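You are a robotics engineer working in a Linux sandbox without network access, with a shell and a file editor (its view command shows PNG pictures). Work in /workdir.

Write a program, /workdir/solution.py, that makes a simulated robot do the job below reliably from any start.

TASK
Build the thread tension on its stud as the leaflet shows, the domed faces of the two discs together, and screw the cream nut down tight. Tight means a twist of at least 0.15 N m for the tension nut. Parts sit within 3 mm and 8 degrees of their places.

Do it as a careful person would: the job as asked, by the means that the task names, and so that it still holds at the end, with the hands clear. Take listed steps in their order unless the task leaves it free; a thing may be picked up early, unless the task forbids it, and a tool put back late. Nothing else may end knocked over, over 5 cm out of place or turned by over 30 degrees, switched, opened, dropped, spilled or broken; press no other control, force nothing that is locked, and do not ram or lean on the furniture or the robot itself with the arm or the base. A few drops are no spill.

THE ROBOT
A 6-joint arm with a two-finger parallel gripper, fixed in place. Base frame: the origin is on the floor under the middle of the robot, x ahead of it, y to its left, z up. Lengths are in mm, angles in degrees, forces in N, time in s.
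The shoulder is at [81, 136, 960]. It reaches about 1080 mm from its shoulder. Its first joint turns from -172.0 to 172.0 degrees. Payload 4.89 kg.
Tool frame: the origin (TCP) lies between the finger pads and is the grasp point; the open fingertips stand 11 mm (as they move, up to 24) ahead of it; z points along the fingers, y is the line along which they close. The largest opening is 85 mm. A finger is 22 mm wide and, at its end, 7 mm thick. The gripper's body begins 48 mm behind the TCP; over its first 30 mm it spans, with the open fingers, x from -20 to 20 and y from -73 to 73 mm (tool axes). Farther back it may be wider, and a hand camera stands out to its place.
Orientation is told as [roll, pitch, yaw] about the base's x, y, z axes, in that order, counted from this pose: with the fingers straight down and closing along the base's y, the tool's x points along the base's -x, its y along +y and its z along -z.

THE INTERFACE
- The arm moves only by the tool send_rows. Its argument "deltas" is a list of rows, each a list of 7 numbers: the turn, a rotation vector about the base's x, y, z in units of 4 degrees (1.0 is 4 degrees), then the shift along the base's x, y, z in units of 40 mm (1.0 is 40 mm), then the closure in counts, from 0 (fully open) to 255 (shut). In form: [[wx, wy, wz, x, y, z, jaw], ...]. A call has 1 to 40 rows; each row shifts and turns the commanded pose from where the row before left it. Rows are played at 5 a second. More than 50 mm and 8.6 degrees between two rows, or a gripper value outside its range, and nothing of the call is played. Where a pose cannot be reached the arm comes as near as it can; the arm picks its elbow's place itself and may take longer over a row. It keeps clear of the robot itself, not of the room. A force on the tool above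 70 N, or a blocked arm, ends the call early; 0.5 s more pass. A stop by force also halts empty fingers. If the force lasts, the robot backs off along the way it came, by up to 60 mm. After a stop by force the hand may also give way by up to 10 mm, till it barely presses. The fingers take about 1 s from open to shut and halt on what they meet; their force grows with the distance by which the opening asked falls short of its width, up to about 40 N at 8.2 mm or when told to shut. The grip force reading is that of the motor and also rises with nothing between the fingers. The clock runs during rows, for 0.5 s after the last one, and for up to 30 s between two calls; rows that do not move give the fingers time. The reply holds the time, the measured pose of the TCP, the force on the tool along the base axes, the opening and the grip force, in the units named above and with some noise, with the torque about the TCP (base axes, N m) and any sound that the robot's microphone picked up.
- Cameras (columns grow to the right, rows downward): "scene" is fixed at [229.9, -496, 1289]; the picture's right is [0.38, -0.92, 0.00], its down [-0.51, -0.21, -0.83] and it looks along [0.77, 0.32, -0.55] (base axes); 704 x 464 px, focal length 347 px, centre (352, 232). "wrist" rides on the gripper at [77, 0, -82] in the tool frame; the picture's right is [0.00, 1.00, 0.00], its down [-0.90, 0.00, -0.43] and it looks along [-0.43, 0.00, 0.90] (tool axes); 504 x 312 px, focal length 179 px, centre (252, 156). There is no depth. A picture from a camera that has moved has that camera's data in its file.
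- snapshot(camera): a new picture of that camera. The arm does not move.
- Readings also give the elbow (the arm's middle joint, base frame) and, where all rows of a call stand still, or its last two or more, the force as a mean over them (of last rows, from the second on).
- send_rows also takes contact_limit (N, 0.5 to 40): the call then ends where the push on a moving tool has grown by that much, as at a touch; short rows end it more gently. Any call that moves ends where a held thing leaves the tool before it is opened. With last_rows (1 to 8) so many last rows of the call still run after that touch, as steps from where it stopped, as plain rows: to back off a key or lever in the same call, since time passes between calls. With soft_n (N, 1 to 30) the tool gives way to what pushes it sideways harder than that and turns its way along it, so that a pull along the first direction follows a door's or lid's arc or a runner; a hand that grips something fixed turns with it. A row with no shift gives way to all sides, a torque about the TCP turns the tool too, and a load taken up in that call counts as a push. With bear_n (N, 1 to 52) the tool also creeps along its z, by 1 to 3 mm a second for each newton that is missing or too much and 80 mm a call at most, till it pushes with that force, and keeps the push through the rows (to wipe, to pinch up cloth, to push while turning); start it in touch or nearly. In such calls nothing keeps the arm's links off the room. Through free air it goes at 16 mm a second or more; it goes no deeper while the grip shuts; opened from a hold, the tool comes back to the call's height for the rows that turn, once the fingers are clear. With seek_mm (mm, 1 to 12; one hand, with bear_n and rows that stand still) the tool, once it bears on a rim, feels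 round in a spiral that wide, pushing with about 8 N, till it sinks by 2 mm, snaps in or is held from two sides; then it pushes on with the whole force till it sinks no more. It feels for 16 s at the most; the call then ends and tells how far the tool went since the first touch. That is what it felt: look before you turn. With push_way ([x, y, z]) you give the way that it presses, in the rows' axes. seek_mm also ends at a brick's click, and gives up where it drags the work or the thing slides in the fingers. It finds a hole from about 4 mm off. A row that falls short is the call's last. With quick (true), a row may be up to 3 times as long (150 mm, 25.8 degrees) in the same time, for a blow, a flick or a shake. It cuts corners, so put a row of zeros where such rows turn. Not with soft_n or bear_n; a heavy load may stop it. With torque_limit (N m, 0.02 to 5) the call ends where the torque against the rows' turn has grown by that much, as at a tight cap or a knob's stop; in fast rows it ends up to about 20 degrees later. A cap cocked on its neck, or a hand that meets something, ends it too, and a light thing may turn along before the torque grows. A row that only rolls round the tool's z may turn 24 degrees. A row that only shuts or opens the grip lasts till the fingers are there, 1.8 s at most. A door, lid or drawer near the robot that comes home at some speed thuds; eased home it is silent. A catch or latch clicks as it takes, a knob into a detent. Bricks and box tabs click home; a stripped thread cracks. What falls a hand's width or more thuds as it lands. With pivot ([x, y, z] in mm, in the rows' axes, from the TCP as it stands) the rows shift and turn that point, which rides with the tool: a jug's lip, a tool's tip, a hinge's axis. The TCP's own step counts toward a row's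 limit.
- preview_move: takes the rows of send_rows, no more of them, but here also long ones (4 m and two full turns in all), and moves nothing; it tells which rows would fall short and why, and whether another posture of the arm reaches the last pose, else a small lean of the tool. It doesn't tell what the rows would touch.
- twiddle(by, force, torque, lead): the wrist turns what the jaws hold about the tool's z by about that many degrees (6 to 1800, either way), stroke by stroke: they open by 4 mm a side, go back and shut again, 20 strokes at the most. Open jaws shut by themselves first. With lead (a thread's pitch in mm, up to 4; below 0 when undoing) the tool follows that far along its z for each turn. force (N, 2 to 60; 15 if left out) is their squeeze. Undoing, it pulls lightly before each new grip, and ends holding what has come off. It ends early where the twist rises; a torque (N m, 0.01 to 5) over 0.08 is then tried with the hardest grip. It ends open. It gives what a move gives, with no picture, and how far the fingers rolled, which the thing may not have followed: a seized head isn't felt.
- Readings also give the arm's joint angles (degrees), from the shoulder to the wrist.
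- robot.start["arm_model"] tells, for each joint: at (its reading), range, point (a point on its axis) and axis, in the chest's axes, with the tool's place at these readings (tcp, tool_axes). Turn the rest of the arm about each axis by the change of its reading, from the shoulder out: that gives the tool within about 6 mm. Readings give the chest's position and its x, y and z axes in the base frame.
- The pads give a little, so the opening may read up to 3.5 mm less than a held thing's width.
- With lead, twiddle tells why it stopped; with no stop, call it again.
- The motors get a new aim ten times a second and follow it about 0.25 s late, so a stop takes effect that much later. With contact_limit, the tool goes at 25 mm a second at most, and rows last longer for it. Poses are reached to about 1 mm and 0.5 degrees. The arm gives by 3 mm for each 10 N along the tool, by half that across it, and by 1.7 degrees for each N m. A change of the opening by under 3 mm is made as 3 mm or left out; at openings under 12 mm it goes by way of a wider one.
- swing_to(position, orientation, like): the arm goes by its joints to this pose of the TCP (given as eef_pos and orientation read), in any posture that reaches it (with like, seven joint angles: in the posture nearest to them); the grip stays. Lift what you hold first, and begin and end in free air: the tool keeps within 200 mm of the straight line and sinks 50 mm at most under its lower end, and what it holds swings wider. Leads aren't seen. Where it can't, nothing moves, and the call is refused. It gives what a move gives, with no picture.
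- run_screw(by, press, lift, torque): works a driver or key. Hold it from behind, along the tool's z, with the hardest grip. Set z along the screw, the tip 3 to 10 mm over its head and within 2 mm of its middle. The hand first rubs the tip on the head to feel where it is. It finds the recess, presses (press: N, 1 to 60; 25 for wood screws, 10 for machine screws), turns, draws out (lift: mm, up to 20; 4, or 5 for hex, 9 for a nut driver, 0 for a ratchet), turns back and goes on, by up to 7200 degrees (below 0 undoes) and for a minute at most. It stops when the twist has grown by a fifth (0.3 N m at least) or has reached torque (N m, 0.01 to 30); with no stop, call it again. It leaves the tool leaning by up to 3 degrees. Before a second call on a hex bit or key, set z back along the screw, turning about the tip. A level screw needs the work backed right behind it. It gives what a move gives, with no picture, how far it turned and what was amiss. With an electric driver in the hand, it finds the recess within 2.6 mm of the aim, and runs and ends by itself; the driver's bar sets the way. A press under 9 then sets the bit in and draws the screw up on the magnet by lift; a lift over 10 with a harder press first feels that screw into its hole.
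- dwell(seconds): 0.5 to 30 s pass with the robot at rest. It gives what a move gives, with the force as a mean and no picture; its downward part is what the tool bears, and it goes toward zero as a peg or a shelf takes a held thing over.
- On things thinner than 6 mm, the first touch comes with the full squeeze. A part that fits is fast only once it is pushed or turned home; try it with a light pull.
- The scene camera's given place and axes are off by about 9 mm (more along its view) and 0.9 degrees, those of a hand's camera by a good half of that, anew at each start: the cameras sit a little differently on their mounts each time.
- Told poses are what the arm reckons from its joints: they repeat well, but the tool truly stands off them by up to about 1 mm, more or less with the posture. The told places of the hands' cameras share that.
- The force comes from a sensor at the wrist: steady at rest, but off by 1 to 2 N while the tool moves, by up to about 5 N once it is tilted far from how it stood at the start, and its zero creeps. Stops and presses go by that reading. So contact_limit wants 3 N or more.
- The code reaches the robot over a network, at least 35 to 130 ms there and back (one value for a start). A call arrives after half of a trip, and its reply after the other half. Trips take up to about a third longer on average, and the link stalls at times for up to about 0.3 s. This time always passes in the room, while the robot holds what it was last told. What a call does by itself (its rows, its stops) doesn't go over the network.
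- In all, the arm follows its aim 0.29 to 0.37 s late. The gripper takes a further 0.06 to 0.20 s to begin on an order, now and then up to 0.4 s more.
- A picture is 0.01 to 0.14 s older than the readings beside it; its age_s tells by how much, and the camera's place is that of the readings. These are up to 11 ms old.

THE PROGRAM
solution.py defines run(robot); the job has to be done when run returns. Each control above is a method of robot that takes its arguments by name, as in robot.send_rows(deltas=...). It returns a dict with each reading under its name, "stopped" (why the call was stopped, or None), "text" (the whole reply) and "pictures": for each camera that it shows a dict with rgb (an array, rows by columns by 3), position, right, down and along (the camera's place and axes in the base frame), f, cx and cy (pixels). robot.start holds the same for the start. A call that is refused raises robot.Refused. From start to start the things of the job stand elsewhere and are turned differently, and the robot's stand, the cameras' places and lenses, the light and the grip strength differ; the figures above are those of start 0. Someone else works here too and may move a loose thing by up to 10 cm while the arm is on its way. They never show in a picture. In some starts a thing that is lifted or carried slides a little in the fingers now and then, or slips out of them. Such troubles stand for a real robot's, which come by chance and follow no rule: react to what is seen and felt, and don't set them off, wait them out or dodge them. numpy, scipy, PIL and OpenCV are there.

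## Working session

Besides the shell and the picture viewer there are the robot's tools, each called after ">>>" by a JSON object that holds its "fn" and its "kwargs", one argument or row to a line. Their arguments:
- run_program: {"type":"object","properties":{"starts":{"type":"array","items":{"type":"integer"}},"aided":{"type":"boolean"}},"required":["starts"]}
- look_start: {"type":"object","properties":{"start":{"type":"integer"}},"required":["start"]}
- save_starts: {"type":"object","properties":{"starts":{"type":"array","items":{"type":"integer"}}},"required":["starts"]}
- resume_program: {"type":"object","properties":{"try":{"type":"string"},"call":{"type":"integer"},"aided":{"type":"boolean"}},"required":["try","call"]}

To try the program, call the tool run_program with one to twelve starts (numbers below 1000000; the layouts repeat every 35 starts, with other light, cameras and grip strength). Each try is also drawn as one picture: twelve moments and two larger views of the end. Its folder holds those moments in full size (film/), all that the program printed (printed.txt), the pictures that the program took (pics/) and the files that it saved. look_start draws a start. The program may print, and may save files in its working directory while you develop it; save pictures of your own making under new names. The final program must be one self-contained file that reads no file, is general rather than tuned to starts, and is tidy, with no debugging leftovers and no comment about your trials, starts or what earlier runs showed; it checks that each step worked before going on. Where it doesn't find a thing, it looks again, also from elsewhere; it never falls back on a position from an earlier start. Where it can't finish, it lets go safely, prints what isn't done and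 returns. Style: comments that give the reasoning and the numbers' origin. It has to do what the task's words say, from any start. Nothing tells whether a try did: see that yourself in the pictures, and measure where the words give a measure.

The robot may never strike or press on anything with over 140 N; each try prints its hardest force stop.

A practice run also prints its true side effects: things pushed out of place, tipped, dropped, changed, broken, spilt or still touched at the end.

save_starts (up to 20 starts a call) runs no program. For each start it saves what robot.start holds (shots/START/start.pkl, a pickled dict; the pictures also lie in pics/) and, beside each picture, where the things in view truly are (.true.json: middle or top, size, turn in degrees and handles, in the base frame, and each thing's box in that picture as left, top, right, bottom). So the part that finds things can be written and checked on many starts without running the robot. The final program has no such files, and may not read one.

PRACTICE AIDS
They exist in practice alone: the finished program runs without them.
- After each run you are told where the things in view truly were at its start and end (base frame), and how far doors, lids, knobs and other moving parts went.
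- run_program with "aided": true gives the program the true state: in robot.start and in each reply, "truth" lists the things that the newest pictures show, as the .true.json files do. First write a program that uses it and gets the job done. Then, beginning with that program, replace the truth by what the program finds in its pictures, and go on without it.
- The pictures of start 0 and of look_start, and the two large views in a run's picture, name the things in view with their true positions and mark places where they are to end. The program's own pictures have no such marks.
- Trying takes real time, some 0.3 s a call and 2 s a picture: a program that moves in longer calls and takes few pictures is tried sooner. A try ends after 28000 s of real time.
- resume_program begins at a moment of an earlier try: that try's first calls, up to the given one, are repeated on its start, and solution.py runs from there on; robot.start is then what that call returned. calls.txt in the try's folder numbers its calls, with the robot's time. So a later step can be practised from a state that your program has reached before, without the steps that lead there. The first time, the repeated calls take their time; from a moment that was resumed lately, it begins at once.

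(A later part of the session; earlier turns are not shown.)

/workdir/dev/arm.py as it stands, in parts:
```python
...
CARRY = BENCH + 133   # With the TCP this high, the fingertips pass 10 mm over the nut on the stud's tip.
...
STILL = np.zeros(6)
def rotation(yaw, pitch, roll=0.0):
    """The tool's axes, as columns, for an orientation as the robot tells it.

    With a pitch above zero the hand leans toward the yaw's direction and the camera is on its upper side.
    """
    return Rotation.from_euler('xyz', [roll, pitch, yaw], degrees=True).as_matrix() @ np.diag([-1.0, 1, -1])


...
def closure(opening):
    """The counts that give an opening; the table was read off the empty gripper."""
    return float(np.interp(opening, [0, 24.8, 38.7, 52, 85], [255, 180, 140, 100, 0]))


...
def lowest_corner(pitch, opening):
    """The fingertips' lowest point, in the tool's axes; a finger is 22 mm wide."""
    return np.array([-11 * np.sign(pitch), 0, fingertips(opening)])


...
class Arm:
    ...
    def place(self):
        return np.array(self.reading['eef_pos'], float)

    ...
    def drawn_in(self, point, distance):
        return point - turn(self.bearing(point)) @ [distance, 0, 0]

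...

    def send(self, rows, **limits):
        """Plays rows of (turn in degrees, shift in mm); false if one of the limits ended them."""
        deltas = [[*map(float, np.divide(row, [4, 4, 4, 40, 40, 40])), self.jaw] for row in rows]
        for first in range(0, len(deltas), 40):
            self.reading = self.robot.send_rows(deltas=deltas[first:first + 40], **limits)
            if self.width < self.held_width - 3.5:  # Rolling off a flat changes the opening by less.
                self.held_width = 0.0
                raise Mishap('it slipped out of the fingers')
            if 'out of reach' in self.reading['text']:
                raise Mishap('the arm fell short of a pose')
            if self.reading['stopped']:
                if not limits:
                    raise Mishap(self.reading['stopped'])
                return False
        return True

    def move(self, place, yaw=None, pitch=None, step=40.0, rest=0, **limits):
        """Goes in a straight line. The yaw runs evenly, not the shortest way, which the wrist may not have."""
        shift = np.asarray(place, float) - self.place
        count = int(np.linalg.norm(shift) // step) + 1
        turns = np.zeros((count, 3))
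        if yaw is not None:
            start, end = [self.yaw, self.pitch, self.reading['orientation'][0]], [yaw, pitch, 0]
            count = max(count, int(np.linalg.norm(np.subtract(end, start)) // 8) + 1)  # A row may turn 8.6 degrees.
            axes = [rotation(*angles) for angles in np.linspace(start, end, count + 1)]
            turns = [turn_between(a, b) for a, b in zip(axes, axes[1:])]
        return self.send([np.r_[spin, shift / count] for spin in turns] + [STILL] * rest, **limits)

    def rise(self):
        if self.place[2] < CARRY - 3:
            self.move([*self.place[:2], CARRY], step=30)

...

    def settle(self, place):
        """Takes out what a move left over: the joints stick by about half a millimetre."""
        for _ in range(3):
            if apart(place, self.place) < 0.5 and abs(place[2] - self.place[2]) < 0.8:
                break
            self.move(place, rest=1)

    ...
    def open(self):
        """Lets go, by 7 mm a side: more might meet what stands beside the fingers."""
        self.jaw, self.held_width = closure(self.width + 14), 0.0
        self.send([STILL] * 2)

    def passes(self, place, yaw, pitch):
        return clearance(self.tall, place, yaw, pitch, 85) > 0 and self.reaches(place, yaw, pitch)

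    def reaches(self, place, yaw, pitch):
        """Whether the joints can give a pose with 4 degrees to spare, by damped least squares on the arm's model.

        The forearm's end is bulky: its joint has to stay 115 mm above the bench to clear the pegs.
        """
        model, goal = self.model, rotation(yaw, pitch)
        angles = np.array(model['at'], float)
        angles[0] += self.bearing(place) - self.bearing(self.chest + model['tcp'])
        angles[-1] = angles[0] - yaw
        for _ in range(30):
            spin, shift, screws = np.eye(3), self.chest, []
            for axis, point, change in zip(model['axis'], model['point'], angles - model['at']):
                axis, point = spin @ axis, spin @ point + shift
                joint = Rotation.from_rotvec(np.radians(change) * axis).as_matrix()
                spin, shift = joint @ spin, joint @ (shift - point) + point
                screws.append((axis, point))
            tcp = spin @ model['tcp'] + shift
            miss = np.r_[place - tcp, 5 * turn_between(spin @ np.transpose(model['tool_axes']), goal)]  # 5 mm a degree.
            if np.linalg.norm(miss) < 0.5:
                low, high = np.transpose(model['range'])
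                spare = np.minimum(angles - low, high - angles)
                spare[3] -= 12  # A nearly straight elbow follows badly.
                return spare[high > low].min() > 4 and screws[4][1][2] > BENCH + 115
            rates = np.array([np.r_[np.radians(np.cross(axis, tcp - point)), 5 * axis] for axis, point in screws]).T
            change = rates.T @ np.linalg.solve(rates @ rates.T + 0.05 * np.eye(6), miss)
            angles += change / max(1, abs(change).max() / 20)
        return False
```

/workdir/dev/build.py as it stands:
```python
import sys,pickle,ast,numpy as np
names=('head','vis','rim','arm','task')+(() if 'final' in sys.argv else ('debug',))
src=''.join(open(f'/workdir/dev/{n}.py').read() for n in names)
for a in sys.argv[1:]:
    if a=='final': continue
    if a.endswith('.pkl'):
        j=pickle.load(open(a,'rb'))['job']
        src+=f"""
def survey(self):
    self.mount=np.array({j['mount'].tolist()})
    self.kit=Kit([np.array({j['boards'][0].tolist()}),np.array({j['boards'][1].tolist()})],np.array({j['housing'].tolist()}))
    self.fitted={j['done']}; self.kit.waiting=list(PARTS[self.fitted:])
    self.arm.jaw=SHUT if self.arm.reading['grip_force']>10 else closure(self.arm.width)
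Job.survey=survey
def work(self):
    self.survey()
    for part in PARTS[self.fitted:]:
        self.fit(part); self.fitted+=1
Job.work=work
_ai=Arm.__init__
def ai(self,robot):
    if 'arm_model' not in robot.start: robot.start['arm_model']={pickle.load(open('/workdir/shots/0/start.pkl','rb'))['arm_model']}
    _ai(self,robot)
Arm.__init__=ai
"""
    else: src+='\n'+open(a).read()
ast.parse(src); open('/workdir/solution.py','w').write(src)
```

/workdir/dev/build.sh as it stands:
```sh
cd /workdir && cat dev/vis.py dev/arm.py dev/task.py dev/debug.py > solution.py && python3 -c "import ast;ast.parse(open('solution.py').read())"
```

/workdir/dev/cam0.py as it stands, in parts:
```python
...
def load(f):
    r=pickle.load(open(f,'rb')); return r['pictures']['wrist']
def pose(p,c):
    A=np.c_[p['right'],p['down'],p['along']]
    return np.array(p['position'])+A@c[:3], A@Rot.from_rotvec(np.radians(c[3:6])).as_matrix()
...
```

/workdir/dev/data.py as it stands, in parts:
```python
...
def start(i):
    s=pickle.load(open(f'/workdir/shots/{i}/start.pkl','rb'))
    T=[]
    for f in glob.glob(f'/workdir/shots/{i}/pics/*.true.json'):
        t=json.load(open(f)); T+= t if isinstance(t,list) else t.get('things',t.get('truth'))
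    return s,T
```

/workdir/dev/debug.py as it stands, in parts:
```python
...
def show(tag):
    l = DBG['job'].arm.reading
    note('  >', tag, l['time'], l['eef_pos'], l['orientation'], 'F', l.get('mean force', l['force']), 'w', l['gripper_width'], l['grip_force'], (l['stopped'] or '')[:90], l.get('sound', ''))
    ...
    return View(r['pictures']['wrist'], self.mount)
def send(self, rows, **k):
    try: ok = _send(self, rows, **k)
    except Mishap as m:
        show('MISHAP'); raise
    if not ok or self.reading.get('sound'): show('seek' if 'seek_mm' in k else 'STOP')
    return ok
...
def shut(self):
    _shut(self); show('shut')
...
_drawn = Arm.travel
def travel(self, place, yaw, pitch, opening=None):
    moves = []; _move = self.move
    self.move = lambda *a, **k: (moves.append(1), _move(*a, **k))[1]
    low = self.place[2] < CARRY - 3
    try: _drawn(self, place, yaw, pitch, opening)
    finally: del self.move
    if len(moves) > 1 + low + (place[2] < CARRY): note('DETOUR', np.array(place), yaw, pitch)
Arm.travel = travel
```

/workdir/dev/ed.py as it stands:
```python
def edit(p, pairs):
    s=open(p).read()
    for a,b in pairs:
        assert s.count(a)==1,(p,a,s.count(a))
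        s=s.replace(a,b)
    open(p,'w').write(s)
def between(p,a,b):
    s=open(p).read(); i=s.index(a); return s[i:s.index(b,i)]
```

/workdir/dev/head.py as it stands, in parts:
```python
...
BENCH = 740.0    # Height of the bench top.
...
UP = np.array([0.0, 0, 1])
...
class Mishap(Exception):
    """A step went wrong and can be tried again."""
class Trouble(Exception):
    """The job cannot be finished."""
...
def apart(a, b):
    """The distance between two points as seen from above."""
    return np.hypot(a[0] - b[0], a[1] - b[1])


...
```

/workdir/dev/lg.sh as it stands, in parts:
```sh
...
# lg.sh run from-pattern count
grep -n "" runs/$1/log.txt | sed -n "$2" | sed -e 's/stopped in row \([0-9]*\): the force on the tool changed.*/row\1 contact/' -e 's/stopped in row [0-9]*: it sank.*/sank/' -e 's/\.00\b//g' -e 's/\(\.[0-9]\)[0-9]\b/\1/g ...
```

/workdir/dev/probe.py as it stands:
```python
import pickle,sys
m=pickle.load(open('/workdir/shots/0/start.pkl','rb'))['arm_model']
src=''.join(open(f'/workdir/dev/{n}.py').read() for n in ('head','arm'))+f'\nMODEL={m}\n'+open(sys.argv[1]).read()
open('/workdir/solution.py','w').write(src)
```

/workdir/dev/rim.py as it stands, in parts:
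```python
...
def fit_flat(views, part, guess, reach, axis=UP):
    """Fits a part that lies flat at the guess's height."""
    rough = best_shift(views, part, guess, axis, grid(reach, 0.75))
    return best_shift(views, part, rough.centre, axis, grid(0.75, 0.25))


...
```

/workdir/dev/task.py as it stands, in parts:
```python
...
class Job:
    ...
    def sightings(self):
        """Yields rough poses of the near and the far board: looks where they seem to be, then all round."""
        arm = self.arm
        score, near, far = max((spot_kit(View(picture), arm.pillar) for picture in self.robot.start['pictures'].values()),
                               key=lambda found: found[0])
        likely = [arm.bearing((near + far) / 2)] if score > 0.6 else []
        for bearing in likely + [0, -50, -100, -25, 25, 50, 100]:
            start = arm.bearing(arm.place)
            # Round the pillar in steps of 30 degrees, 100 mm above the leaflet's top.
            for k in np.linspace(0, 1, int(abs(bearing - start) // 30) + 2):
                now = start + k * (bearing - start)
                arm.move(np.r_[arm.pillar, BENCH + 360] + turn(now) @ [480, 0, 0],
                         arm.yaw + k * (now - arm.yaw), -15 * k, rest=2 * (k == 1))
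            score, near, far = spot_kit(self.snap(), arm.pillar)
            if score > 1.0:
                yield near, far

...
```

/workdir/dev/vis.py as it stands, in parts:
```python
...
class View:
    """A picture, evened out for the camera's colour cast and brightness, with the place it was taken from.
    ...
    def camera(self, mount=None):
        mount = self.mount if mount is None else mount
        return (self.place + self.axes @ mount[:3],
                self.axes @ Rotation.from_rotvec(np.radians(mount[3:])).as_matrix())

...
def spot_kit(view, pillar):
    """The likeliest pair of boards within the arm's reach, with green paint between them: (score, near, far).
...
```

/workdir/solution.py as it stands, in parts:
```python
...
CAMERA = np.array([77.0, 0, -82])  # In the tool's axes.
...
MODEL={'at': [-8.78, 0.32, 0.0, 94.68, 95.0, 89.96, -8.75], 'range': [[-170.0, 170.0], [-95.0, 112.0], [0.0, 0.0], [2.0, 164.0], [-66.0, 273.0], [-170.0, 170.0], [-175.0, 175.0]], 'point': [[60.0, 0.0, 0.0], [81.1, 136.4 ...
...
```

>>> {"fn": "resume_program", "kwargs": {
  "try": "027_start20",
  "call": 501
}}

```text
start 20: the program ran to its end; ended at 927 s after 156 calls; force stops 0; side effects: none; picture: runs/031_start20/film.png
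truly, at the start (base frame, mm): check spring barrel middle [614.0, -317.0, 770.0], turned 142.0 degrees; felt washer middle [885.0, -447.0, 766.0], turned -175.0 degrees; tension disc middle [577.0, -364.0, 766.0], turned 142.0 degrees; tension disc middle [880.0, -387.0, 766.0], turned -175.0 degrees; tension nut middle [829.0, -452.0, 770.0], turned -175.0 degrees; yellow lead middle [340.0, -374.0, 743.0]; yellow plug middle [285.0, -507.0, 748.0], turned -180.0 degrees; yellow plug middle [395.0, -507.0, 748.0], turned 180.0 degrees; blue plug middle [235.0, -499.0, 747.0], turned 180.0 degrees
truly, at the end (base frame, mm): check spring barrel middle [720.0, -438.0, 777.0], turned 117.0 degrees; felt washer middle [720.0, -438.0, 785.0], turned -50.0 degrees; tension disc middle [720.0, -438.0, 789.0], turned -140.0 degrees; tension disc middle [759.0, -335.0, 742.0], turned 20.0 degrees; release washer middle [658.0, -351.0, 766.0], turned 142.0 degrees; cone spring middle [825.0, -394.0, 772.0], turned -175.0 degrees; stop washer middle [625.0, -398.0, 768.0], turned 142.0 degrees; tension nut middle [826.0, -455.0, 772.0], turned -179.0 degrees; peg board middle [855.0, -422.0, 754.0], turned -175.0 degrees; peg board middle [617.0, -358.0, 754.0], turned 142.0 degrees; leaflet middle [759.0, -610.0, 873.0], turned 179.0 degrees; thumb nut middle [1051.0, -398.0, 770.0], turned 180.0 degrees; return spring middle [1107.0, -398.0, 789.0], turned 180.0 degrees; peg board middle [1135.0, -398.0, 754.0], turned -180.0 degrees; yellow plug middle [395.0, -507.0, 748.0], turned 180.0 degrees; thumb nut middle [1163.0, -398.0, 770.0], turned 180.0 degrees
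600 873.0   56 . . . . . . . . . . . . . . . . . . . . . . . . . . 
600 873.0   62 . . . . . . . . . . . . . . . . . . . . . . . . . . 
600 873.0   68 . . . . . . . . . . . . . . . . . . . . . . . . . . 
770 873.0   56 . . . . . . . . . . . . _ . . . . . . . . . . . . . 
770 873.0   62 . . . . . . . . . . . _ j . . . . . . . . . . . . . 
770 873.0   68 . . . . . . . . . . _ j j . . . . . . B . . . . . .
```

```bash
cd /workdir && cat runs/027_start20/printed.txt runs/027_start31/printed.txt runs/027_start13/printed.txt | cut -c1-260; grep -n -B6 -A1 "MISHAP" runs/027_start20/log.txt | grep -v -E "likeness|relocate|take " | sed -e 's/\.00\b//g' | cut -c1-250 | head -70
```

```text
The check spring barrel: it slipped out of the fingers.
The felt washer: it slipped out of the fingers.
The disc with its dome up: it slipped out of the fingers.
The disc with its dome up: stopped in row 1: the held thing left the tool; the commanded pose is now the measured one.
The disc with its dome up: stopped in row 2: the held thing left the tool; the commanded pose is now the measured one.
The disc with its dome down: it slipped out of the fingers.
The disc with its dome down: it could not be gripped.
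The disc with its dome down: stopped in row 2: the held thing left the tool; the commanded pose is now the measured one.
The disc with its dome down: it slipped out of the fingers.
The disc with its dome down: the arm fell short of a pose.
The disc with its dome down: stopped in row 2: the force on the tool passed its limit at 402 N (the readings are from after the stop); the commanded pose is now the measured one.
The disc with its dome down: stopped in row 1: the force on the tool passed its limit at 263 N (the readings are from after the stop); the commanded pose is now the measured one.
The disc with its dome down: stopped in row 1: the force on the tool passed its limit at 279 N (the readings are from after the stop); the commanded pose is now the measured one.
Stopped: the disc with its dome down could not be fitted in 8 tries. Not fitted: disc with its dome down, release washer, cone spring, stop washer, tension nut.
The hand could not be lifted clear: stopped in row 1: the arm was blocked (arm near the robot's body); the commanded pose is now the measured one.
The check spring barrel: it slipped out of the fingers.
The check spring barrel: it could not be gripped.
The felt washer: it slipped out of the fingers.
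The disc with its dome up: it slipped out of the fingers.
The disc with its dome up: stopped in row 2: the held thing left the tool; the commanded pose is now the measured one.
The disc with its dome up: stopped in row 1: the held thing left the tool; the commanded pose is now the measured one.
The disc with its dome up: it slipped out of the fingers.
The disc with its dome up: it could not be gripped.
The disc with its dome up: it could not be gripped.
The disc with its dome up: stopped in row 1: the held thing left the tool; the commanded pose is now the measured one.
The disc with its dome up: it could not be gripped.
Stopped: the disc with its dome up could not be fitted in 8 tries. Not fitted: disc with its dome up, disc with its dome down, release washer, cone spring, stop washer, tension nut.
The check spring barrel: it slipped out of the fingers.
The felt washer: it slipped out of the fingers.
The felt washer: it could not be gripped.
The felt washer: it could not be gripped.
The felt washer: it could not be gripped.
The felt washer: it could not be gripped.
The felt washer: it could not be gripped.
The felt washer: it could not be gripped.
The felt washer: it could not be gripped.
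Stopped: the felt washer could not be fitted in 8 tries. Not fitted: felt washer, disc with its dome up, disc with its dome down, release washer, cone spring, stop washer, tension nut.
4-  > shut 30.60 (613.90, -315.20, 781.10) (-0.10, 30.10, 105.90) F (0, -0.35, 1.03) w 20.90 30  
5-grip [ 614.42 -317.29 770. ] (3.57, [ 613.78 -315.03 781.07], 105.94, 30) False -> True
7-DROP check_spring_barrel [ 683.1 -394.7 873.3]
8-choose -> (0, [ 719.93 -436.43 843.1 ], 116.45, 30)
9:  > MISHAP 38.40 (716.30, -437.70, 872.20) (0.10, 30, 116.40) F (0.40, -0.60, 0.80) w 0 24.20  
10-choose -> (3.57, [ 613.78 -315.16 781.07], 105.94, 30)
--
32-  > shut 141 (884.70, -445.30, 780.30) (0.30, 29.80, 113.10) F (0.78, -0.35, 0.99) w 26.20 30  
33-grip [ 885.79 -447.51 766. ] (2.57, [ 884.9 -445.43 780.9 ], 113.28, 30) False -> True
35-DROP felt_washer [ 823.2 -443.1 873.4]
36-choose -> (0, [ 719.5 -436.23 842.29], 116.45, 30)
37:  > MISHAP 147.90 (717, -437.70, 873) (0, 30.20, 116.30) F (0.80, -0.90, 0.70) w 0 24.10  
38-choose -> (2.57, [ 884.77 -445.06 780.9 ], 113.28, 30)
--
64-  > shut 278.60 (576.60, -362.70, 780.40) (-0.10, 30, 105.90) F (0.87, -0.49, 1.03) w 26.20 30.20  
65-grip [ 577.49 -364.08 766. ] (2.19, [ 576.87 -361.92 780.9 ], 106.13, 30) False -> True
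67-DROP disc_with_its_dome_up [ 649.5 -400.7 872.9]
68-choose -> (0, [ 719.69 -437.18 842.4 ], 116.45, 30)
69:  > MISHAP 285.40 (717.60, -438.90, 873.30) (0.60, 30, 116.80) F (0.20, -0.30, 1) w 0 24.40  
70-choose -> (2.19, [ 576.49 -361.42 780.9 ], 106.13, 30)
--
81-choose -> (0, [ 751.27 -345.31 767.29], 90.32, 30)
82-set_down 90.32 30 -> None
83-inspect disc_with_its_dome_up [ 753.07 -349.3 738.5 ] -> (0.73, [ 751.82 -351.05 742. ], [0. 0. 1.]) truth 050_look_at ()
84-search disc_with_its_dome_up -> (0.73, [ 751.82 -351.05 742. ], [0. 0. 1.]) truth 050_look_at ()
85-choose -> (60.78, [ 750.69 -349.1 765.9 ], 120, 30)
86-  > STOP 390.80 (750.50, -349, 765.10) (0.10, 29.90, 120.10) F (0.70, -1.60, 2.20) w 37.60 0.10 stopped in row 19: the force on the tool changed by as much as was asked; the commanded po 
87:  > MISHAP 392.70 (750.80, -349.60, 770.20) (0.10, 30.20, 120.10) F (-0.06, -1.26, 7.36) w 0 23.90 stopped in row 1: the held thing left the tool; the commanded pose is now the measured one 
88-grip RAISED Mishap('stopped in row 1: the held thing left the tool; the commanded pose is now the measured one')
--
93-choose -> (2.22, [ 576.66 -361.77 780.9 ], 106.01, 30)
96-inspect disc_with_its_dome_up [ 758.07 -345.29 738. ] -> (0.73, [ 757.07 -348.29 742. ], [0. 0. 1.]) truth 061_look_at ()
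97-search disc_with_its_dome_up -> (0.73, [ 757.07 -348.29 742. ], [0. 0. 1.]) truth 061_look_at ()
98-choose -> (60.86, [ 755.94 -346.34 765.9 ], 120, 30)
99:  > MISHAP 450.60 (755, -346.50, 770.10) (-0.20, 30.60, 120) F (-0.79, -1.41, 9.40) w 0 20 stopped in row 2: the held thing left the tool; the commanded pose is now the measured one 
100-grip RAISED Mishap('stopped in row 2: the held thing left the tool; the commanded pose is now the measured one')
--
125-  > shut 562.80 (880.70, -385.70, 780.80) (-0.10, 30, 77.50) F (0.10, -0.98, 2.06) w 26.20 30.20  
126-grip [ 879.96 -387.83 766. ] (11.88, [ 880.46 -385.64 780.9 ], 77.21, 30) False -> True
128-DROP disc_with_its_dome_down [ 817.4 -407. 873.1]
129-choose -> (0, [ 720.06 -436.25 842.8 ], 116.45, 30)
130:  > MISHAP 570.30 (717.10, -437.10, 873) (0, 30.30, 116.40) F (0.60, -1.10, 1.70) w 0 23.60  
131-choose -> (11.88, [ 880.59 -385.39 780.9 ], 77.21, 30)
--
161-DETOUR [ 750.3 -345.91 792.42] 100.25 30
162-set_down 100.25 30 -> None
163-inspect disc_with_its_dome_down [ 752.07 -346.81 738. ] -> (0.80, [ 751.07 -348.81 742. ], [-0. -0. -1.]) truth 103_look_at (([ 720. -438. 789.], 0), ([ 751. -349. 742.], 0))
164-search disc_with_its_dome_down -> (0.80, [ 751.07 -348.81 742. ], [-0. -0. -1.]) truth 103_look_at (([ 720. -438. 789.], 0), ([ 751. -349. 742.], 0))
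165-choose -> (53.45, [ 751.07 -342.09 765.12], -90, -40)
166-  > STOP 748.60 (750.70, -342, 764.30) (0.10, -39.90, -90.10) F (0.80, -0.70, 2.60) w 37.60 0.10 stopped in row 18: the force on the tool changed by as much as was asked; the commanded po 
167:  > MISHAP 750.30 (750.90, -341.50, 768.60) (0.30, -40.20, -90.30) F (0.13, -0.57, 6.89) w 0 20.10 stopped in row 2: the held thing left the tool; the commanded pose is now the measured one 
168-grip RAISED Mishap('stopped in row 2: the held thing left the tool; the commanded pose is now the measured one')
--
178-inspect disc_with_its_dome_down [ 749.07 -345.81 736.5 ] -> (0.80, [ 747.57 -348.81 742. ], [-0. -0. -1.]) truth 114_look_at (([ 720. -438. 789.], 0), ([ 747. -348. 742.], 0))
179-search disc_with_its_dome_down -> (0.80, [ 747.57 -348.81 742. ], [-0. -0. -1.]) truth 114_look_at (([ 720. -438. 789.], 0), ([ 747. -348. 742.], 0))
180-choose -> (53.42, [ 747.57 -342.1 765.12], -90, -40)
181-  > STOP 816.40 (747.50, -342, 764.30) (0.10, -40.30, -90) F (0.40, -1.10, 3.30) w 38 0.10 stopped in row 18: the force on the tool changed by as much as was asked; the commanded po 
182-  > shut 818.40 (747, -342.10, 765.10) (0.10, -40.40, -90.10) F (-0.05, -0.69, 4.61) w 27 29.70  
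183-grip [ 747.57 -348.81 742. ] (53.42, [ 747.57 -342.1 765.12], -90, -40) True -> True
184:  > MISHAP 820 (747.10, -342.10, 776.30) (0.20, -40.30, -90.10) F (0.90, -1.10, 2) w 0 24.30 stopped in row 5: the held thing left the tool; the commanded pose is now the measured one 
185-turn_over RAISED Mishap('it slipped out of the fingers')
--
197-  > STOP 883.80 (738.40, -340.80, 764.30) (0.10, -40.10, -90) F (0.50, -0.90, 3.40) w 37.60 0 stopped in row 18: the force on the tool changed by as much as was asked; the commanded po 
198-  > shut 888 (739.40, -341.50, 765.10) (0.10, -40.10, -90) F (0.43, -1.01, 4.04) w 26.20 29.70  
199-grip [ 738.82 -348.33 742. ] (53.36, [ 738.82 -341.61 765.12], -90, -40) True -> True
200-choose -> (20, [ 758.16 -325.45 760.53], 70.15, 68)
201-set_down 90.15 68 -> None
202-turn_over disc_with_its_dome_down [ 738.82 -348.33 742. ] [-0. -0. -1.] 180 -> True
203:  > MISHAP 906.60 (765.40, -367.60, 783) (-65.90, 71, 1.70) F (-127.20, -0.40, 98.90) w 58.10 0 stopped in row 2: the force on the tool passed its limit at 427 N (the readings are from a 
204-search RAISED Mishap('the arm fell short of a pose')
```

```bash
cd /workdir && python3 - <<'E'
import sys; sys.path.insert(0,'dev')
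from ed import *
edit('dev/arm.py', [
(between('dev/arm.py','    def send(self','    def move(self'),
'''    def send(self, rows, **limits):
        """Plays rows of (turn in degrees, shift in mm); false if one of the limits ended them."""
        deltas = [[*map(float, np.divide(row, [4, 4, 4, 40, 40, 40])), self.jaw] for row in rows]
        moving = np.any(rows)
        for batch in (deltas[first:first + 40] for first in range(0, len(deltas), 40)):
            # Sent to a pose that it cannot take, the arm may swing into another posture, heedless of the bench.
            if moving and 'fall short' in self.robot.preview_move(deltas=batch)['text']:
                raise Mishap('the arm cannot go that way')
            self.reading = self.robot.send_rows(deltas=batch, **limits)
            stop = self.reading['stopped'] or ''
            if any(words in self.reading['text'] for words in ('passed its limit', 'was blocked', 'out of reach')):
                raise Trouble('the arm did not get where it was sent')
            if self.width < self.held_width - 3.5:  # Rolling off a flat changes the opening by less.
                self.held_width = 0.0
                raise Mishap('it slipped out of the fingers')
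            if stop and moving and not limits:
                raise Mishap(stop)
            if stop:
                return False
        return True

'''),
(between('dev/arm.py','    def travel(self','    def settle(self'),
'''    def travel(self, place, yaw, pitch, opening=None):
        """Goes up, across above the kit and down, and comes to rest; the opening changes on the way across."""
        self.rise()
        if opening is not None:
            self.jaw = closure(opening)
        # Leaning by more than 45 degrees, the hand could meet the forearm as it turns.
        above, lean = np.r_[place[:2], max(place[2], CARRY)], min(pitch, 45)
        if self.pitch > 47:
            self.move(self.place, self.yaw, 45)

        def passable(back):
            ends = [*self.drawn_in(self.place, back), self.yaw, self.pitch], [*self.drawn_in(above, back), yaw, lean]
            return all(self.passes(pose[:3], *pose[3:]) for pose in np.linspace(*ends, 9)[1:-1])

        # Wrist and camera swing out as the hand turns. Where there is no room for that, it turns nearer to the base.
        back = next(filter(passable, range(0, 301, 60)), 0)
        if back:
            self.move(self.drawn_in(self.place, back))
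            self.move(self.drawn_in(above, back), yaw, lean)
        if lean < pitch:
            self.move(above, yaw, lean)
        if place[2] < CARRY:
            self.move(above, yaw, pitch)
        self.move(place, yaw, pitch, rest=2)

'''),
("""                spare[3] -= 12  # A nearly straight elbow follows badly.
""","""                spare[3] -= 12  # A nearly straight elbow follows badly,
                spare[5] -= 16  # and a wrist that is folded right back brings the camera against the forearm.
"""),
])
edit('dev/debug.py',[("    except Mishap as m:\n        show('MISHAP'); raise","    except (Mishap, Trouble) as m:\n        show('MISHAP '+str(m)[:30]); raise"),
("if len(moves) > 1 + low + (place[2] < CARRY)","if len(moves) > 1 + low + (place[2] < CARRY) + (pitch > 45)")])
E
grep -h -o "stopped in row [0-9]*: [a-z ']*" runs/*/log.txt runs/*/printed.txt | sed 's/row [0-9]*/row N/' | sort | uniq -c | sort -rn; grep -h "out of reach" runs/*/log.txt runs/*/printed.txt | cut -c1-400 | head -5; grep -n "^ *3[89][0-9]\| 38[0-9]\.[0-9] s\| 39[0-3]\.[0-9] s" runs/027_start20/calls.txt | head -30
```

```text
    440 stopped in row N: the force on the tool changed by as much as was asked
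    411 stopped in row N: it sank and bears again
     37 stopped in row N: the held thing left the tool
     11 stopped in row N: the force on the tool passed its limit at 
      9 stopped in row N: the arm was blocked 
      3 stopped in row N: the force on the tool changed by as much a 
      3 stopped in row N: the force on the tool changed by as much  
fetch RAISED Trouble('the tension nut lies out of reach')
fit RAISED Trouble('the tension nut lies out of reach')
Stopped: the tension nut lies out of reach. Not fitted: tension nut.
218:218 380.0 s send_rows
219:219 380.1 s snapshot
220:220 383.1 s send_rows
221:221 384.7 s send_rows
222:222 386.4 s send_rows
223:223 390.8 s send_rows
224:224 392.7 s send_rows
380:380 655.1 s snapshot
381:381 658.8 s send_rows
382:382 658.9 s snapshot
383:383 662.9 s send_rows
384:384 663.0 s snapshot
385:385 666.1 s send_rows
386:386 674.2 s send_rows
387:387 675.8 s send_rows
388:388 677.3 s send_rows
389:389 679.1 s send_rows
390:390 683.7 s send_rows
391:391 686.0 s send_rows
392:392 687.7 s send_rows
393:393 689.1 s send_rows
394:394 690.7 s send_rows
395:395 698.2 s send_rows
396:396 699.8 s send_rows
397:397 701.3 s send_rows
398:398 704.0 s send_rows
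399:399 705.6 s send_rows
```

```bash
cd /workdir && grep -E "was blocked|passed its limit" runs/*/log.txt runs/*/printed.txt | sed 's/(the readings.*//; s/; the commanded.*//' | cut -c1-230; cat > dev/x4.py <<'E'
def run(robot):
    robot.start.setdefault('arm_model', MODEL)
    arm = Arm(robot); arm.jaw = closure(38)
    def where(c):
        arm.travel(np.r_[c[:2], BENCH + 100] + [10, -20, 0], 120, 10, 80)
        r = robot.snapshot(camera='wrist')
        t = sorted([t for t in r.get('truth') or [] if 'disc' in t['name']], key=lambda t: apart(t['centre'], c))
        if t and apart(t[0]['centre'], c) < 40: return np.array(t[0]['centre'], float), t[0]
        print('no truth', len(r.get('truth') or [])); return c, {}
    home = c = np.array([751.8, -351., 742])
    for pitch, press in [(30, 0), (30, 8), (45, 0), (45, 8), (30, 15), (45, 15)] * 3:
        c, t = where(c)
        yaw = 120
        place = np.r_[c[:2], BENCH] - rotation(yaw, pitch) @ lowest_corner(pitch, 26.4)
        arm.travel(place + 12 * UP, yaw, pitch, 38)
        arm.move(place - 4 * UP, step=1, rest=1, contact_limit=3)
        z0 = arm.place[2]
        arm.settle(np.r_[place[:2], z0])
        if press: arm.move(arm.place - 0.25 * press * UP, rest=2)
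        z1, f1 = arm.place[2], arm.reading.get('mean force')
        arm.shut()
        s = f"{pitch} {press} turn {t.get('turn')} plan {place[2]:.1f} touch {z0} {z1} {f1 and f1[2]} shut {arm.place[2]} {arm.reading.get('mean force', [0]*3)[2]} w {arm.width}"
        for _ in range(2):
            try: arm.move(np.r_[arm.place[:2], z0 + 15], step=3, rest=2); break
            except Mishap: pass
        print(s, 'lifted w', arm.width)
        if arm.width > 5: arm.move(np.r_[home[:2] + (arm.place - c)[:2], arm.place[2]]); arm.move(arm.place - 14 * UP, step=2, rest=1, contact_limit=3); c = home
        arm.jaw = closure(40); arm.send([STILL] * 3)
E
python3 dev/probe.py dev/x4.py; python3 -c "
import json;print(json.load(open(__import__('glob').glob('shots/0/pics/*wrist*.true.json')[0]))[:2])" | cut -c1-600
```

```text
runs/024_start5/log.txt:  > STOP 632.00 (278.00, 667.50, 794.10) (-2.20, 68.60, -171.50) F (1.00, 1.90, -2.10) w 26.90 34.90 stopped in row 6: the arm was blocked (forearm on something outside)
runs/024_start5/log.txt:  > STOP 694.50 (278.50, 667.80, 793.60) (-1.70, 68.40, -171.20) F (0.90, 1.40, -1.90) w 28.00 34.60 stopped in row 6: the arm was blocked (forearm on something outside)
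runs/024_start9/log.txt:  > MISHAP 402.50 (724.90, -340.90, 768.20) (-0.20, 0.20, 89.80) F (-0.64, 0.32, 3.18) w 0.00 28.60 stopped in row 1: the force on the tool passed its limit at 70 N 
runs/024_start9/log.txt:grip RAISED Mishap('stopped in row 1: the force on the tool passed its limit at 70 N 
runs/024_start9/log.txt:fetch RAISED Mishap('stopped in row 1: the force on the tool passed its limit at 70 N 
runs/026_start15/log.txt:  > MISHAP 639.40 (736.80, -345.80, 766.90) (-0.50, 67.80, 69.50) F (3.40, 2.10, 0.00) w 39.50 0.00 stopped in row 1: the arm was blocked (arm near the robot's body)
runs/026_start15/log.txt:set_down RAISED Mishap("stopped in row 1: the arm was blocked (arm near the robot's body)
runs/026_start15/log.txt:turn_over RAISED Mishap("stopped in row 1: the arm was blocked (arm near the robot's body)
runs/026_start15/log.txt:fetch RAISED Mishap("stopped in row 1: the arm was blocked (arm near the robot's body)
runs/027_start20/log.txt:  > MISHAP 906.60 (765.40, -367.60, 783.00) (-65.90, 71.00, 1.70) F (-127.20, -0.40, 98.90) w 58.10 0.00 stopped in row 2: the force on the tool passed its limit at 427 N 
runs/027_start20/log.txt:  > MISHAP 910.30 (828.30, -473.80, 858.50) (-66.10, 55.50, 7.20) F (27.30, -21.80, -6.70) w 27.70 0.00 stopped in row 2: the force on the tool passed its limit at 402 N 
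runs/027_start20/log.txt:  > MISHAP 911.40 (816.30, -517.90, 867.40) (-75.00, 53.90, -4.10) F (19.00, -21.60, 2.30) w 20.10 0.10 stopped in row 1: the force on the tool passed its limit at 263 N 
runs/027_start20/log.txt:  > MISHAP 912.50 (823.40, -546.20, 858.50) (-62.10, 57.50, 8.70) F (-0.10, 0.10, 2.80) w 26.20 0.10 stopped in row 1: the force on the tool passed its limit at 279 N 
runs/027_start20/log.txt:  > MISHAP 914.40 (831.10, -536.40, 840.40) (-68.60, 48.90, 3.70) F (174.70, -116.50, 5.00) w 61.90 0.10 stopped in row 1: the arm was blocked (arm near the robot's body)
runs/024_start9/printed.txt:The disc with its dome up: stopped in row 1: the force on the tool passed its limit at 70 N 
runs/026_start15/printed.txt:The disc with its dome up: stopped in row 1: the arm was blocked (arm near the robot's body)
runs/027_start20/printed.txt:The disc with its dome down: stopped in row 2: the force on the tool passed its limit at 402 N 
runs/027_start20/printed.txt:The disc with its dome down: stopped in row 1: the force on the tool passed its limit at 263 N 
runs/027_start20/printed.txt:The disc with its dome down: stopped in row 1: the force on the tool passed its limit at 279 N 
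runs/027_start20/printed.txt:The hand could not be lifted clear: stopped in row 1: the arm was blocked (arm near the robot's body)Traceback (most recent call last):
  File "<string>", line 2, in <module>
    import json;print(json.load(open(__import__('glob').glob('shots/0/pics/*wrist*.true.json')[0]))[:2])
                      ~~~~~~~~~~~~~~~~~~~~~~~~~~~~~~~~~~~~~~~~~~~~~~~~~~~~~~~~~~~~~~~~~~~~~~~~~~~~~^^^^
KeyError: slice(None, 2, None)
```

>>> {"fn": "resume_program", "kwargs": {
  "try": "027_start20",
  "call": 220,
  "aided": true
}}

```text
start 20: the program ran to its end; ended at 821 s after 428 calls; force stops 0; side effects: none; picture: runs/032_start20/film.png
truly, at the start (base frame, mm): check spring barrel middle [614.0, -317.0, 770.0], turned 142.0 degrees; felt washer middle [885.0, -447.0, 766.0], turned -175.0 degrees; tension disc middle [577.0, -364.0, 766.0], turned 142.0 degrees; tension disc middle [880.0, -387.0, 766.0], turned -175.0 degrees; tension nut middle [829.0, -452.0, 770.0], turned -175.0 degrees; yellow lead middle [340.0, -374.0, 743.0]; yellow plug middle [285.0, -507.0, 748.0], turned -180.0 degrees; yellow plug middle [395.0, -507.0, 748.0], turned 180.0 degrees; blue plug middle [235.0, -499.0, 747.0], turned 180.0 degrees
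truly, at the end (base frame, mm): 
no truth 0
30 0 turn None plan 765.9 touch 765.1 765.1 None shut 769.7 8.34 w 0.0 lifted w 0.0
no truth 0
30 8 turn None plan 765.9 touch 765.0 765.0 5.83 shut 770.1 10.96 w 0.0 lifted w 0.0
no truth 0
45 0 turn None plan 764.4 touch 763.5 763.5 None shut 764.4 4.5 w 27.0 lifted w 0.0
no truth 0
45 8 turn None plan 764.4 touch 765.0 763.6 4.19 shut 764.3 6.65 w 27.0 lifted w 0.0
no truth 0
30 15 turn None plan 765.9 touch 765.1 765.1 8.78 shut 765.9 10.88 w 26.2 lifted w 26.2
no truth 0
45 15 turn None plan 764.4 touch 763.6 763.5 9.89 shut 764.5 11.21 w 27.0 lifted w 27.0
no truth 0
30 0 turn None plan 765.9 touch 764.9 764.9 None shut 765.9 3.88 w 26.2 lifted w 26.2
no truth 0
30 8 turn None plan 765.9 touch 764.9 764.8 5.98 shut 765.7 7.97 w 26.2 lifted w 26.2
no truth 0
45 0 turn None plan 764.4 touch 763.7 763.7 None shut 764.3 4.68 w 26.2 lifted w 26.2
no truth 0
45 8 turn None plan 764.4 touch 763.8 763.7 6.39 shut 764.3 7.01 w 26.2 lifted w 26.2
no truth 0
30 15 turn None plan 765.9 touch 764.9 764.8 9.29 shut 765.9 10.86 w 26.2 lifted w 26.2
no truth 0
45 15 turn None plan 764.4 touch 763.6 763.5 9.4 shut 764.2 10.59 w 26.2 lifted w 26.2
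no truth 0
30 0 turn None plan 765.9 touch 765.1 765.1 None shut 765.9 3.72 w 26.2 lifted w 26.2
no truth 0
30 8 turn None plan 765.9 touch 765.0 765.0 5.83 shut 766.0 7.33 w 26.2 lifted w 26.2
no truth 0
45 0 turn None plan 764.4 touch 763.8 763.8 None shut 764.6 4.14 w 26.2 lifted w 26.2
no truth 0
45 8 turn None plan 764.4 touch 763.3 763.7 5.99 shut 764.5 7.75 w 26.2 lifted w 26.2
no truth 0
30 15 turn None plan 765.9 touch 765.1 765.0 9.24 shut 766.2 11.03 w 26.2 lifted w 26.2
no truth 0
45 15 turn None plan 764.4 touch 763.8 763.7 9.88 shut 764.5 11.58 w 26.2 lifted w 26.2
```

```bash
cd /workdir && python3 - <<'E'
import pickle
r=pickle.load(open('runs/027_start20/050_look_at.pkl','rb')); m=r['job']['mount'].tolist()
M=pickle.load(open('/workdir/shots/0/start.pkl','rb'))['arm_model']
src=''.join(open(f'/workdir/dev/{n}.py').read() for n in ('head','vis','rim','arm'))+f'\nMODEL={M}\nMOUNT={m}\n'+'''
def run(robot):
    robot.start.setdefault('arm_model', MODEL)
    arm = Arm(robot); arm.jaw = closure(38)
    rng = np.random.default_rng(1)
    def where(c):
        axes = rotation(120, 30); sight, camera = axes @ [-0.3, 0, 0.95], axes @ CAMERA
        arm.travel(np.r_[c[:2], BENCH] + sight / sight[2] * (100 + camera[2]) - camera, 120, 30, 80)
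        v = View(robot.snapshot(camera='wrist')['pictures']['wrist'], MOUNT)
        return fit_flat([v], LOWER_DISC, c, 12).centre
    home = c = np.array([751.8, -351., 742]); known = False
    tally = {}
    for k in range(12):
      off, dyaw = rng.normal(0, 1.0, 2), rng.uniform(-18, 18)
      for pitch, press in [(30, 0), (45, 0), (30, 15), (45, 15)]:
        if not known: c = where(c)
        yaw = 120 + dyaw
        place = np.r_[c[:2] + off, BENCH] - rotation(yaw, pitch) @ lowest_corner(pitch, 26.4)
        arm.travel(place + 12 * UP, yaw, pitch, 38)
        arm.move(place - 4 * UP, step=1, rest=1, contact_limit=3)
        z0 = arm.place[2]
        arm.settle(np.r_[place[:2], z0])
        if press: arm.move(arm.place - 0.25 * press * UP, rest=2)
        arm.shut(); w = arm.width; z1 = arm.place[2]
        for _ in range(2):
            try: arm.move(np.r_[arm.place[:2], z0 + 15], step=3, rest=2); break
            except Mishap: pass
        ok = arm.width > 20
        tally.setdefault((pitch, press), []).append(f'{w:.0f}' + ('' if ok else 'X'))
        if ok:
            arm.move(np.r_[home[:2], BENCH + 14] - rotation(120, pitch) @ lowest_corner(pitch, 26.4), 120, pitch)
            arm.move(arm.place - 15 * UP, step=2, rest=1, contact_limit=3); c = home
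        known = False
        arm.jaw = closure(40); arm.send([STILL] * 3)
    for k, v in tally.items(): print(k, *v)
'''
open('solution.py','w').write(src)
E
```

```text
(no output)
```

>>> {"fn": "resume_program", "kwargs": {
  "try": "027_start20",
  "call": 220
}}

```text
start 20: the program ran to its end; ended at 1517 s after 1166 calls; force stops 0; side effects: none; picture: runs/033_start20/film.png
truly, at the start (base frame, mm): check spring barrel middle [614.0, -317.0, 770.0], turned 142.0 degrees; felt washer middle [885.0, -447.0, 766.0], turned -175.0 degrees; tension disc middle [577.0, -364.0, 766.0], turned 142.0 degrees; tension disc middle [880.0, -387.0, 766.0], turned -175.0 degrees; tension nut middle [829.0, -452.0, 770.0], turned -175.0 degrees; yellow lead middle [340.0, -374.0, 743.0]; yellow plug middle [285.0, -507.0, 748.0], turned -180.0 degrees; yellow plug middle [395.0, -507.0, 748.0], turned 180.0 degrees; blue plug middle [235.0, -499.0, 747.0], turned 180.0 degrees
truly, at the end (base frame, mm): 
(30, 0) 26 0X 0X 26X 0X 26X 26 0X 0X 0X 26 0X
(45, 0) 0X 0X 26X 27 27X 27 0X 0X 26 0X 27 0X
(30, 15) 0X 0X 0X 26 27X 0X 27 26 26 26X 26 0X
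(45, 15) 11X 0X 27X 26 26 27 0X 0X 27 27 27X 0X
```

```bash
cd /workdir && python3 - <<'E'
import sys; sys.path.insert(0,'dev')
from ed import *
edit('dev/task.py', [
("""        score, near, far = max((spot_kit(View(picture), arm.pillar) for picture in self.robot.start['pictures'].values()),
                               key=lambda found: found[0])
""","""        views = map(View, self.robot.start['pictures'].values())
        score, near, far = max((spot_kit(view, arm.pillar) for view in views), key=lambda found: found[0])
"""),
])
E
python3 dev/build.py final && awk 'length>120{print FILENAME": "FNR}' solution.py; cp solution.py dev/final_v2.py; python3 dev/build.py; cat dev/sum.py
```

```text
import sys,re,glob
for d in sorted(glob.glob(f'/workdir/runs/{sys.argv[1]}*')):
    L=open(d+'/log.txt').read().split('\n')
    print(d.split('/')[-1],'tops',' '.join('%.1f'%(float(l.split()[3])-float(l.split()[1])) for l in L if l.startswith('feel_top') and 'RAISED' not in l),
      '| detours',sum('DETOUR' in l for l in L),'relocate',sum(l.startswith('relocate') for l in L),'ease',sum(l.startswith('ease_down') for l in L),'turn',sum(l.startswith('turn_over') and l.endswith('True') for l in L),
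      'blocked',sum('blocked' in l for l in L), 'short',sum('fell short' in l for l in L))
```

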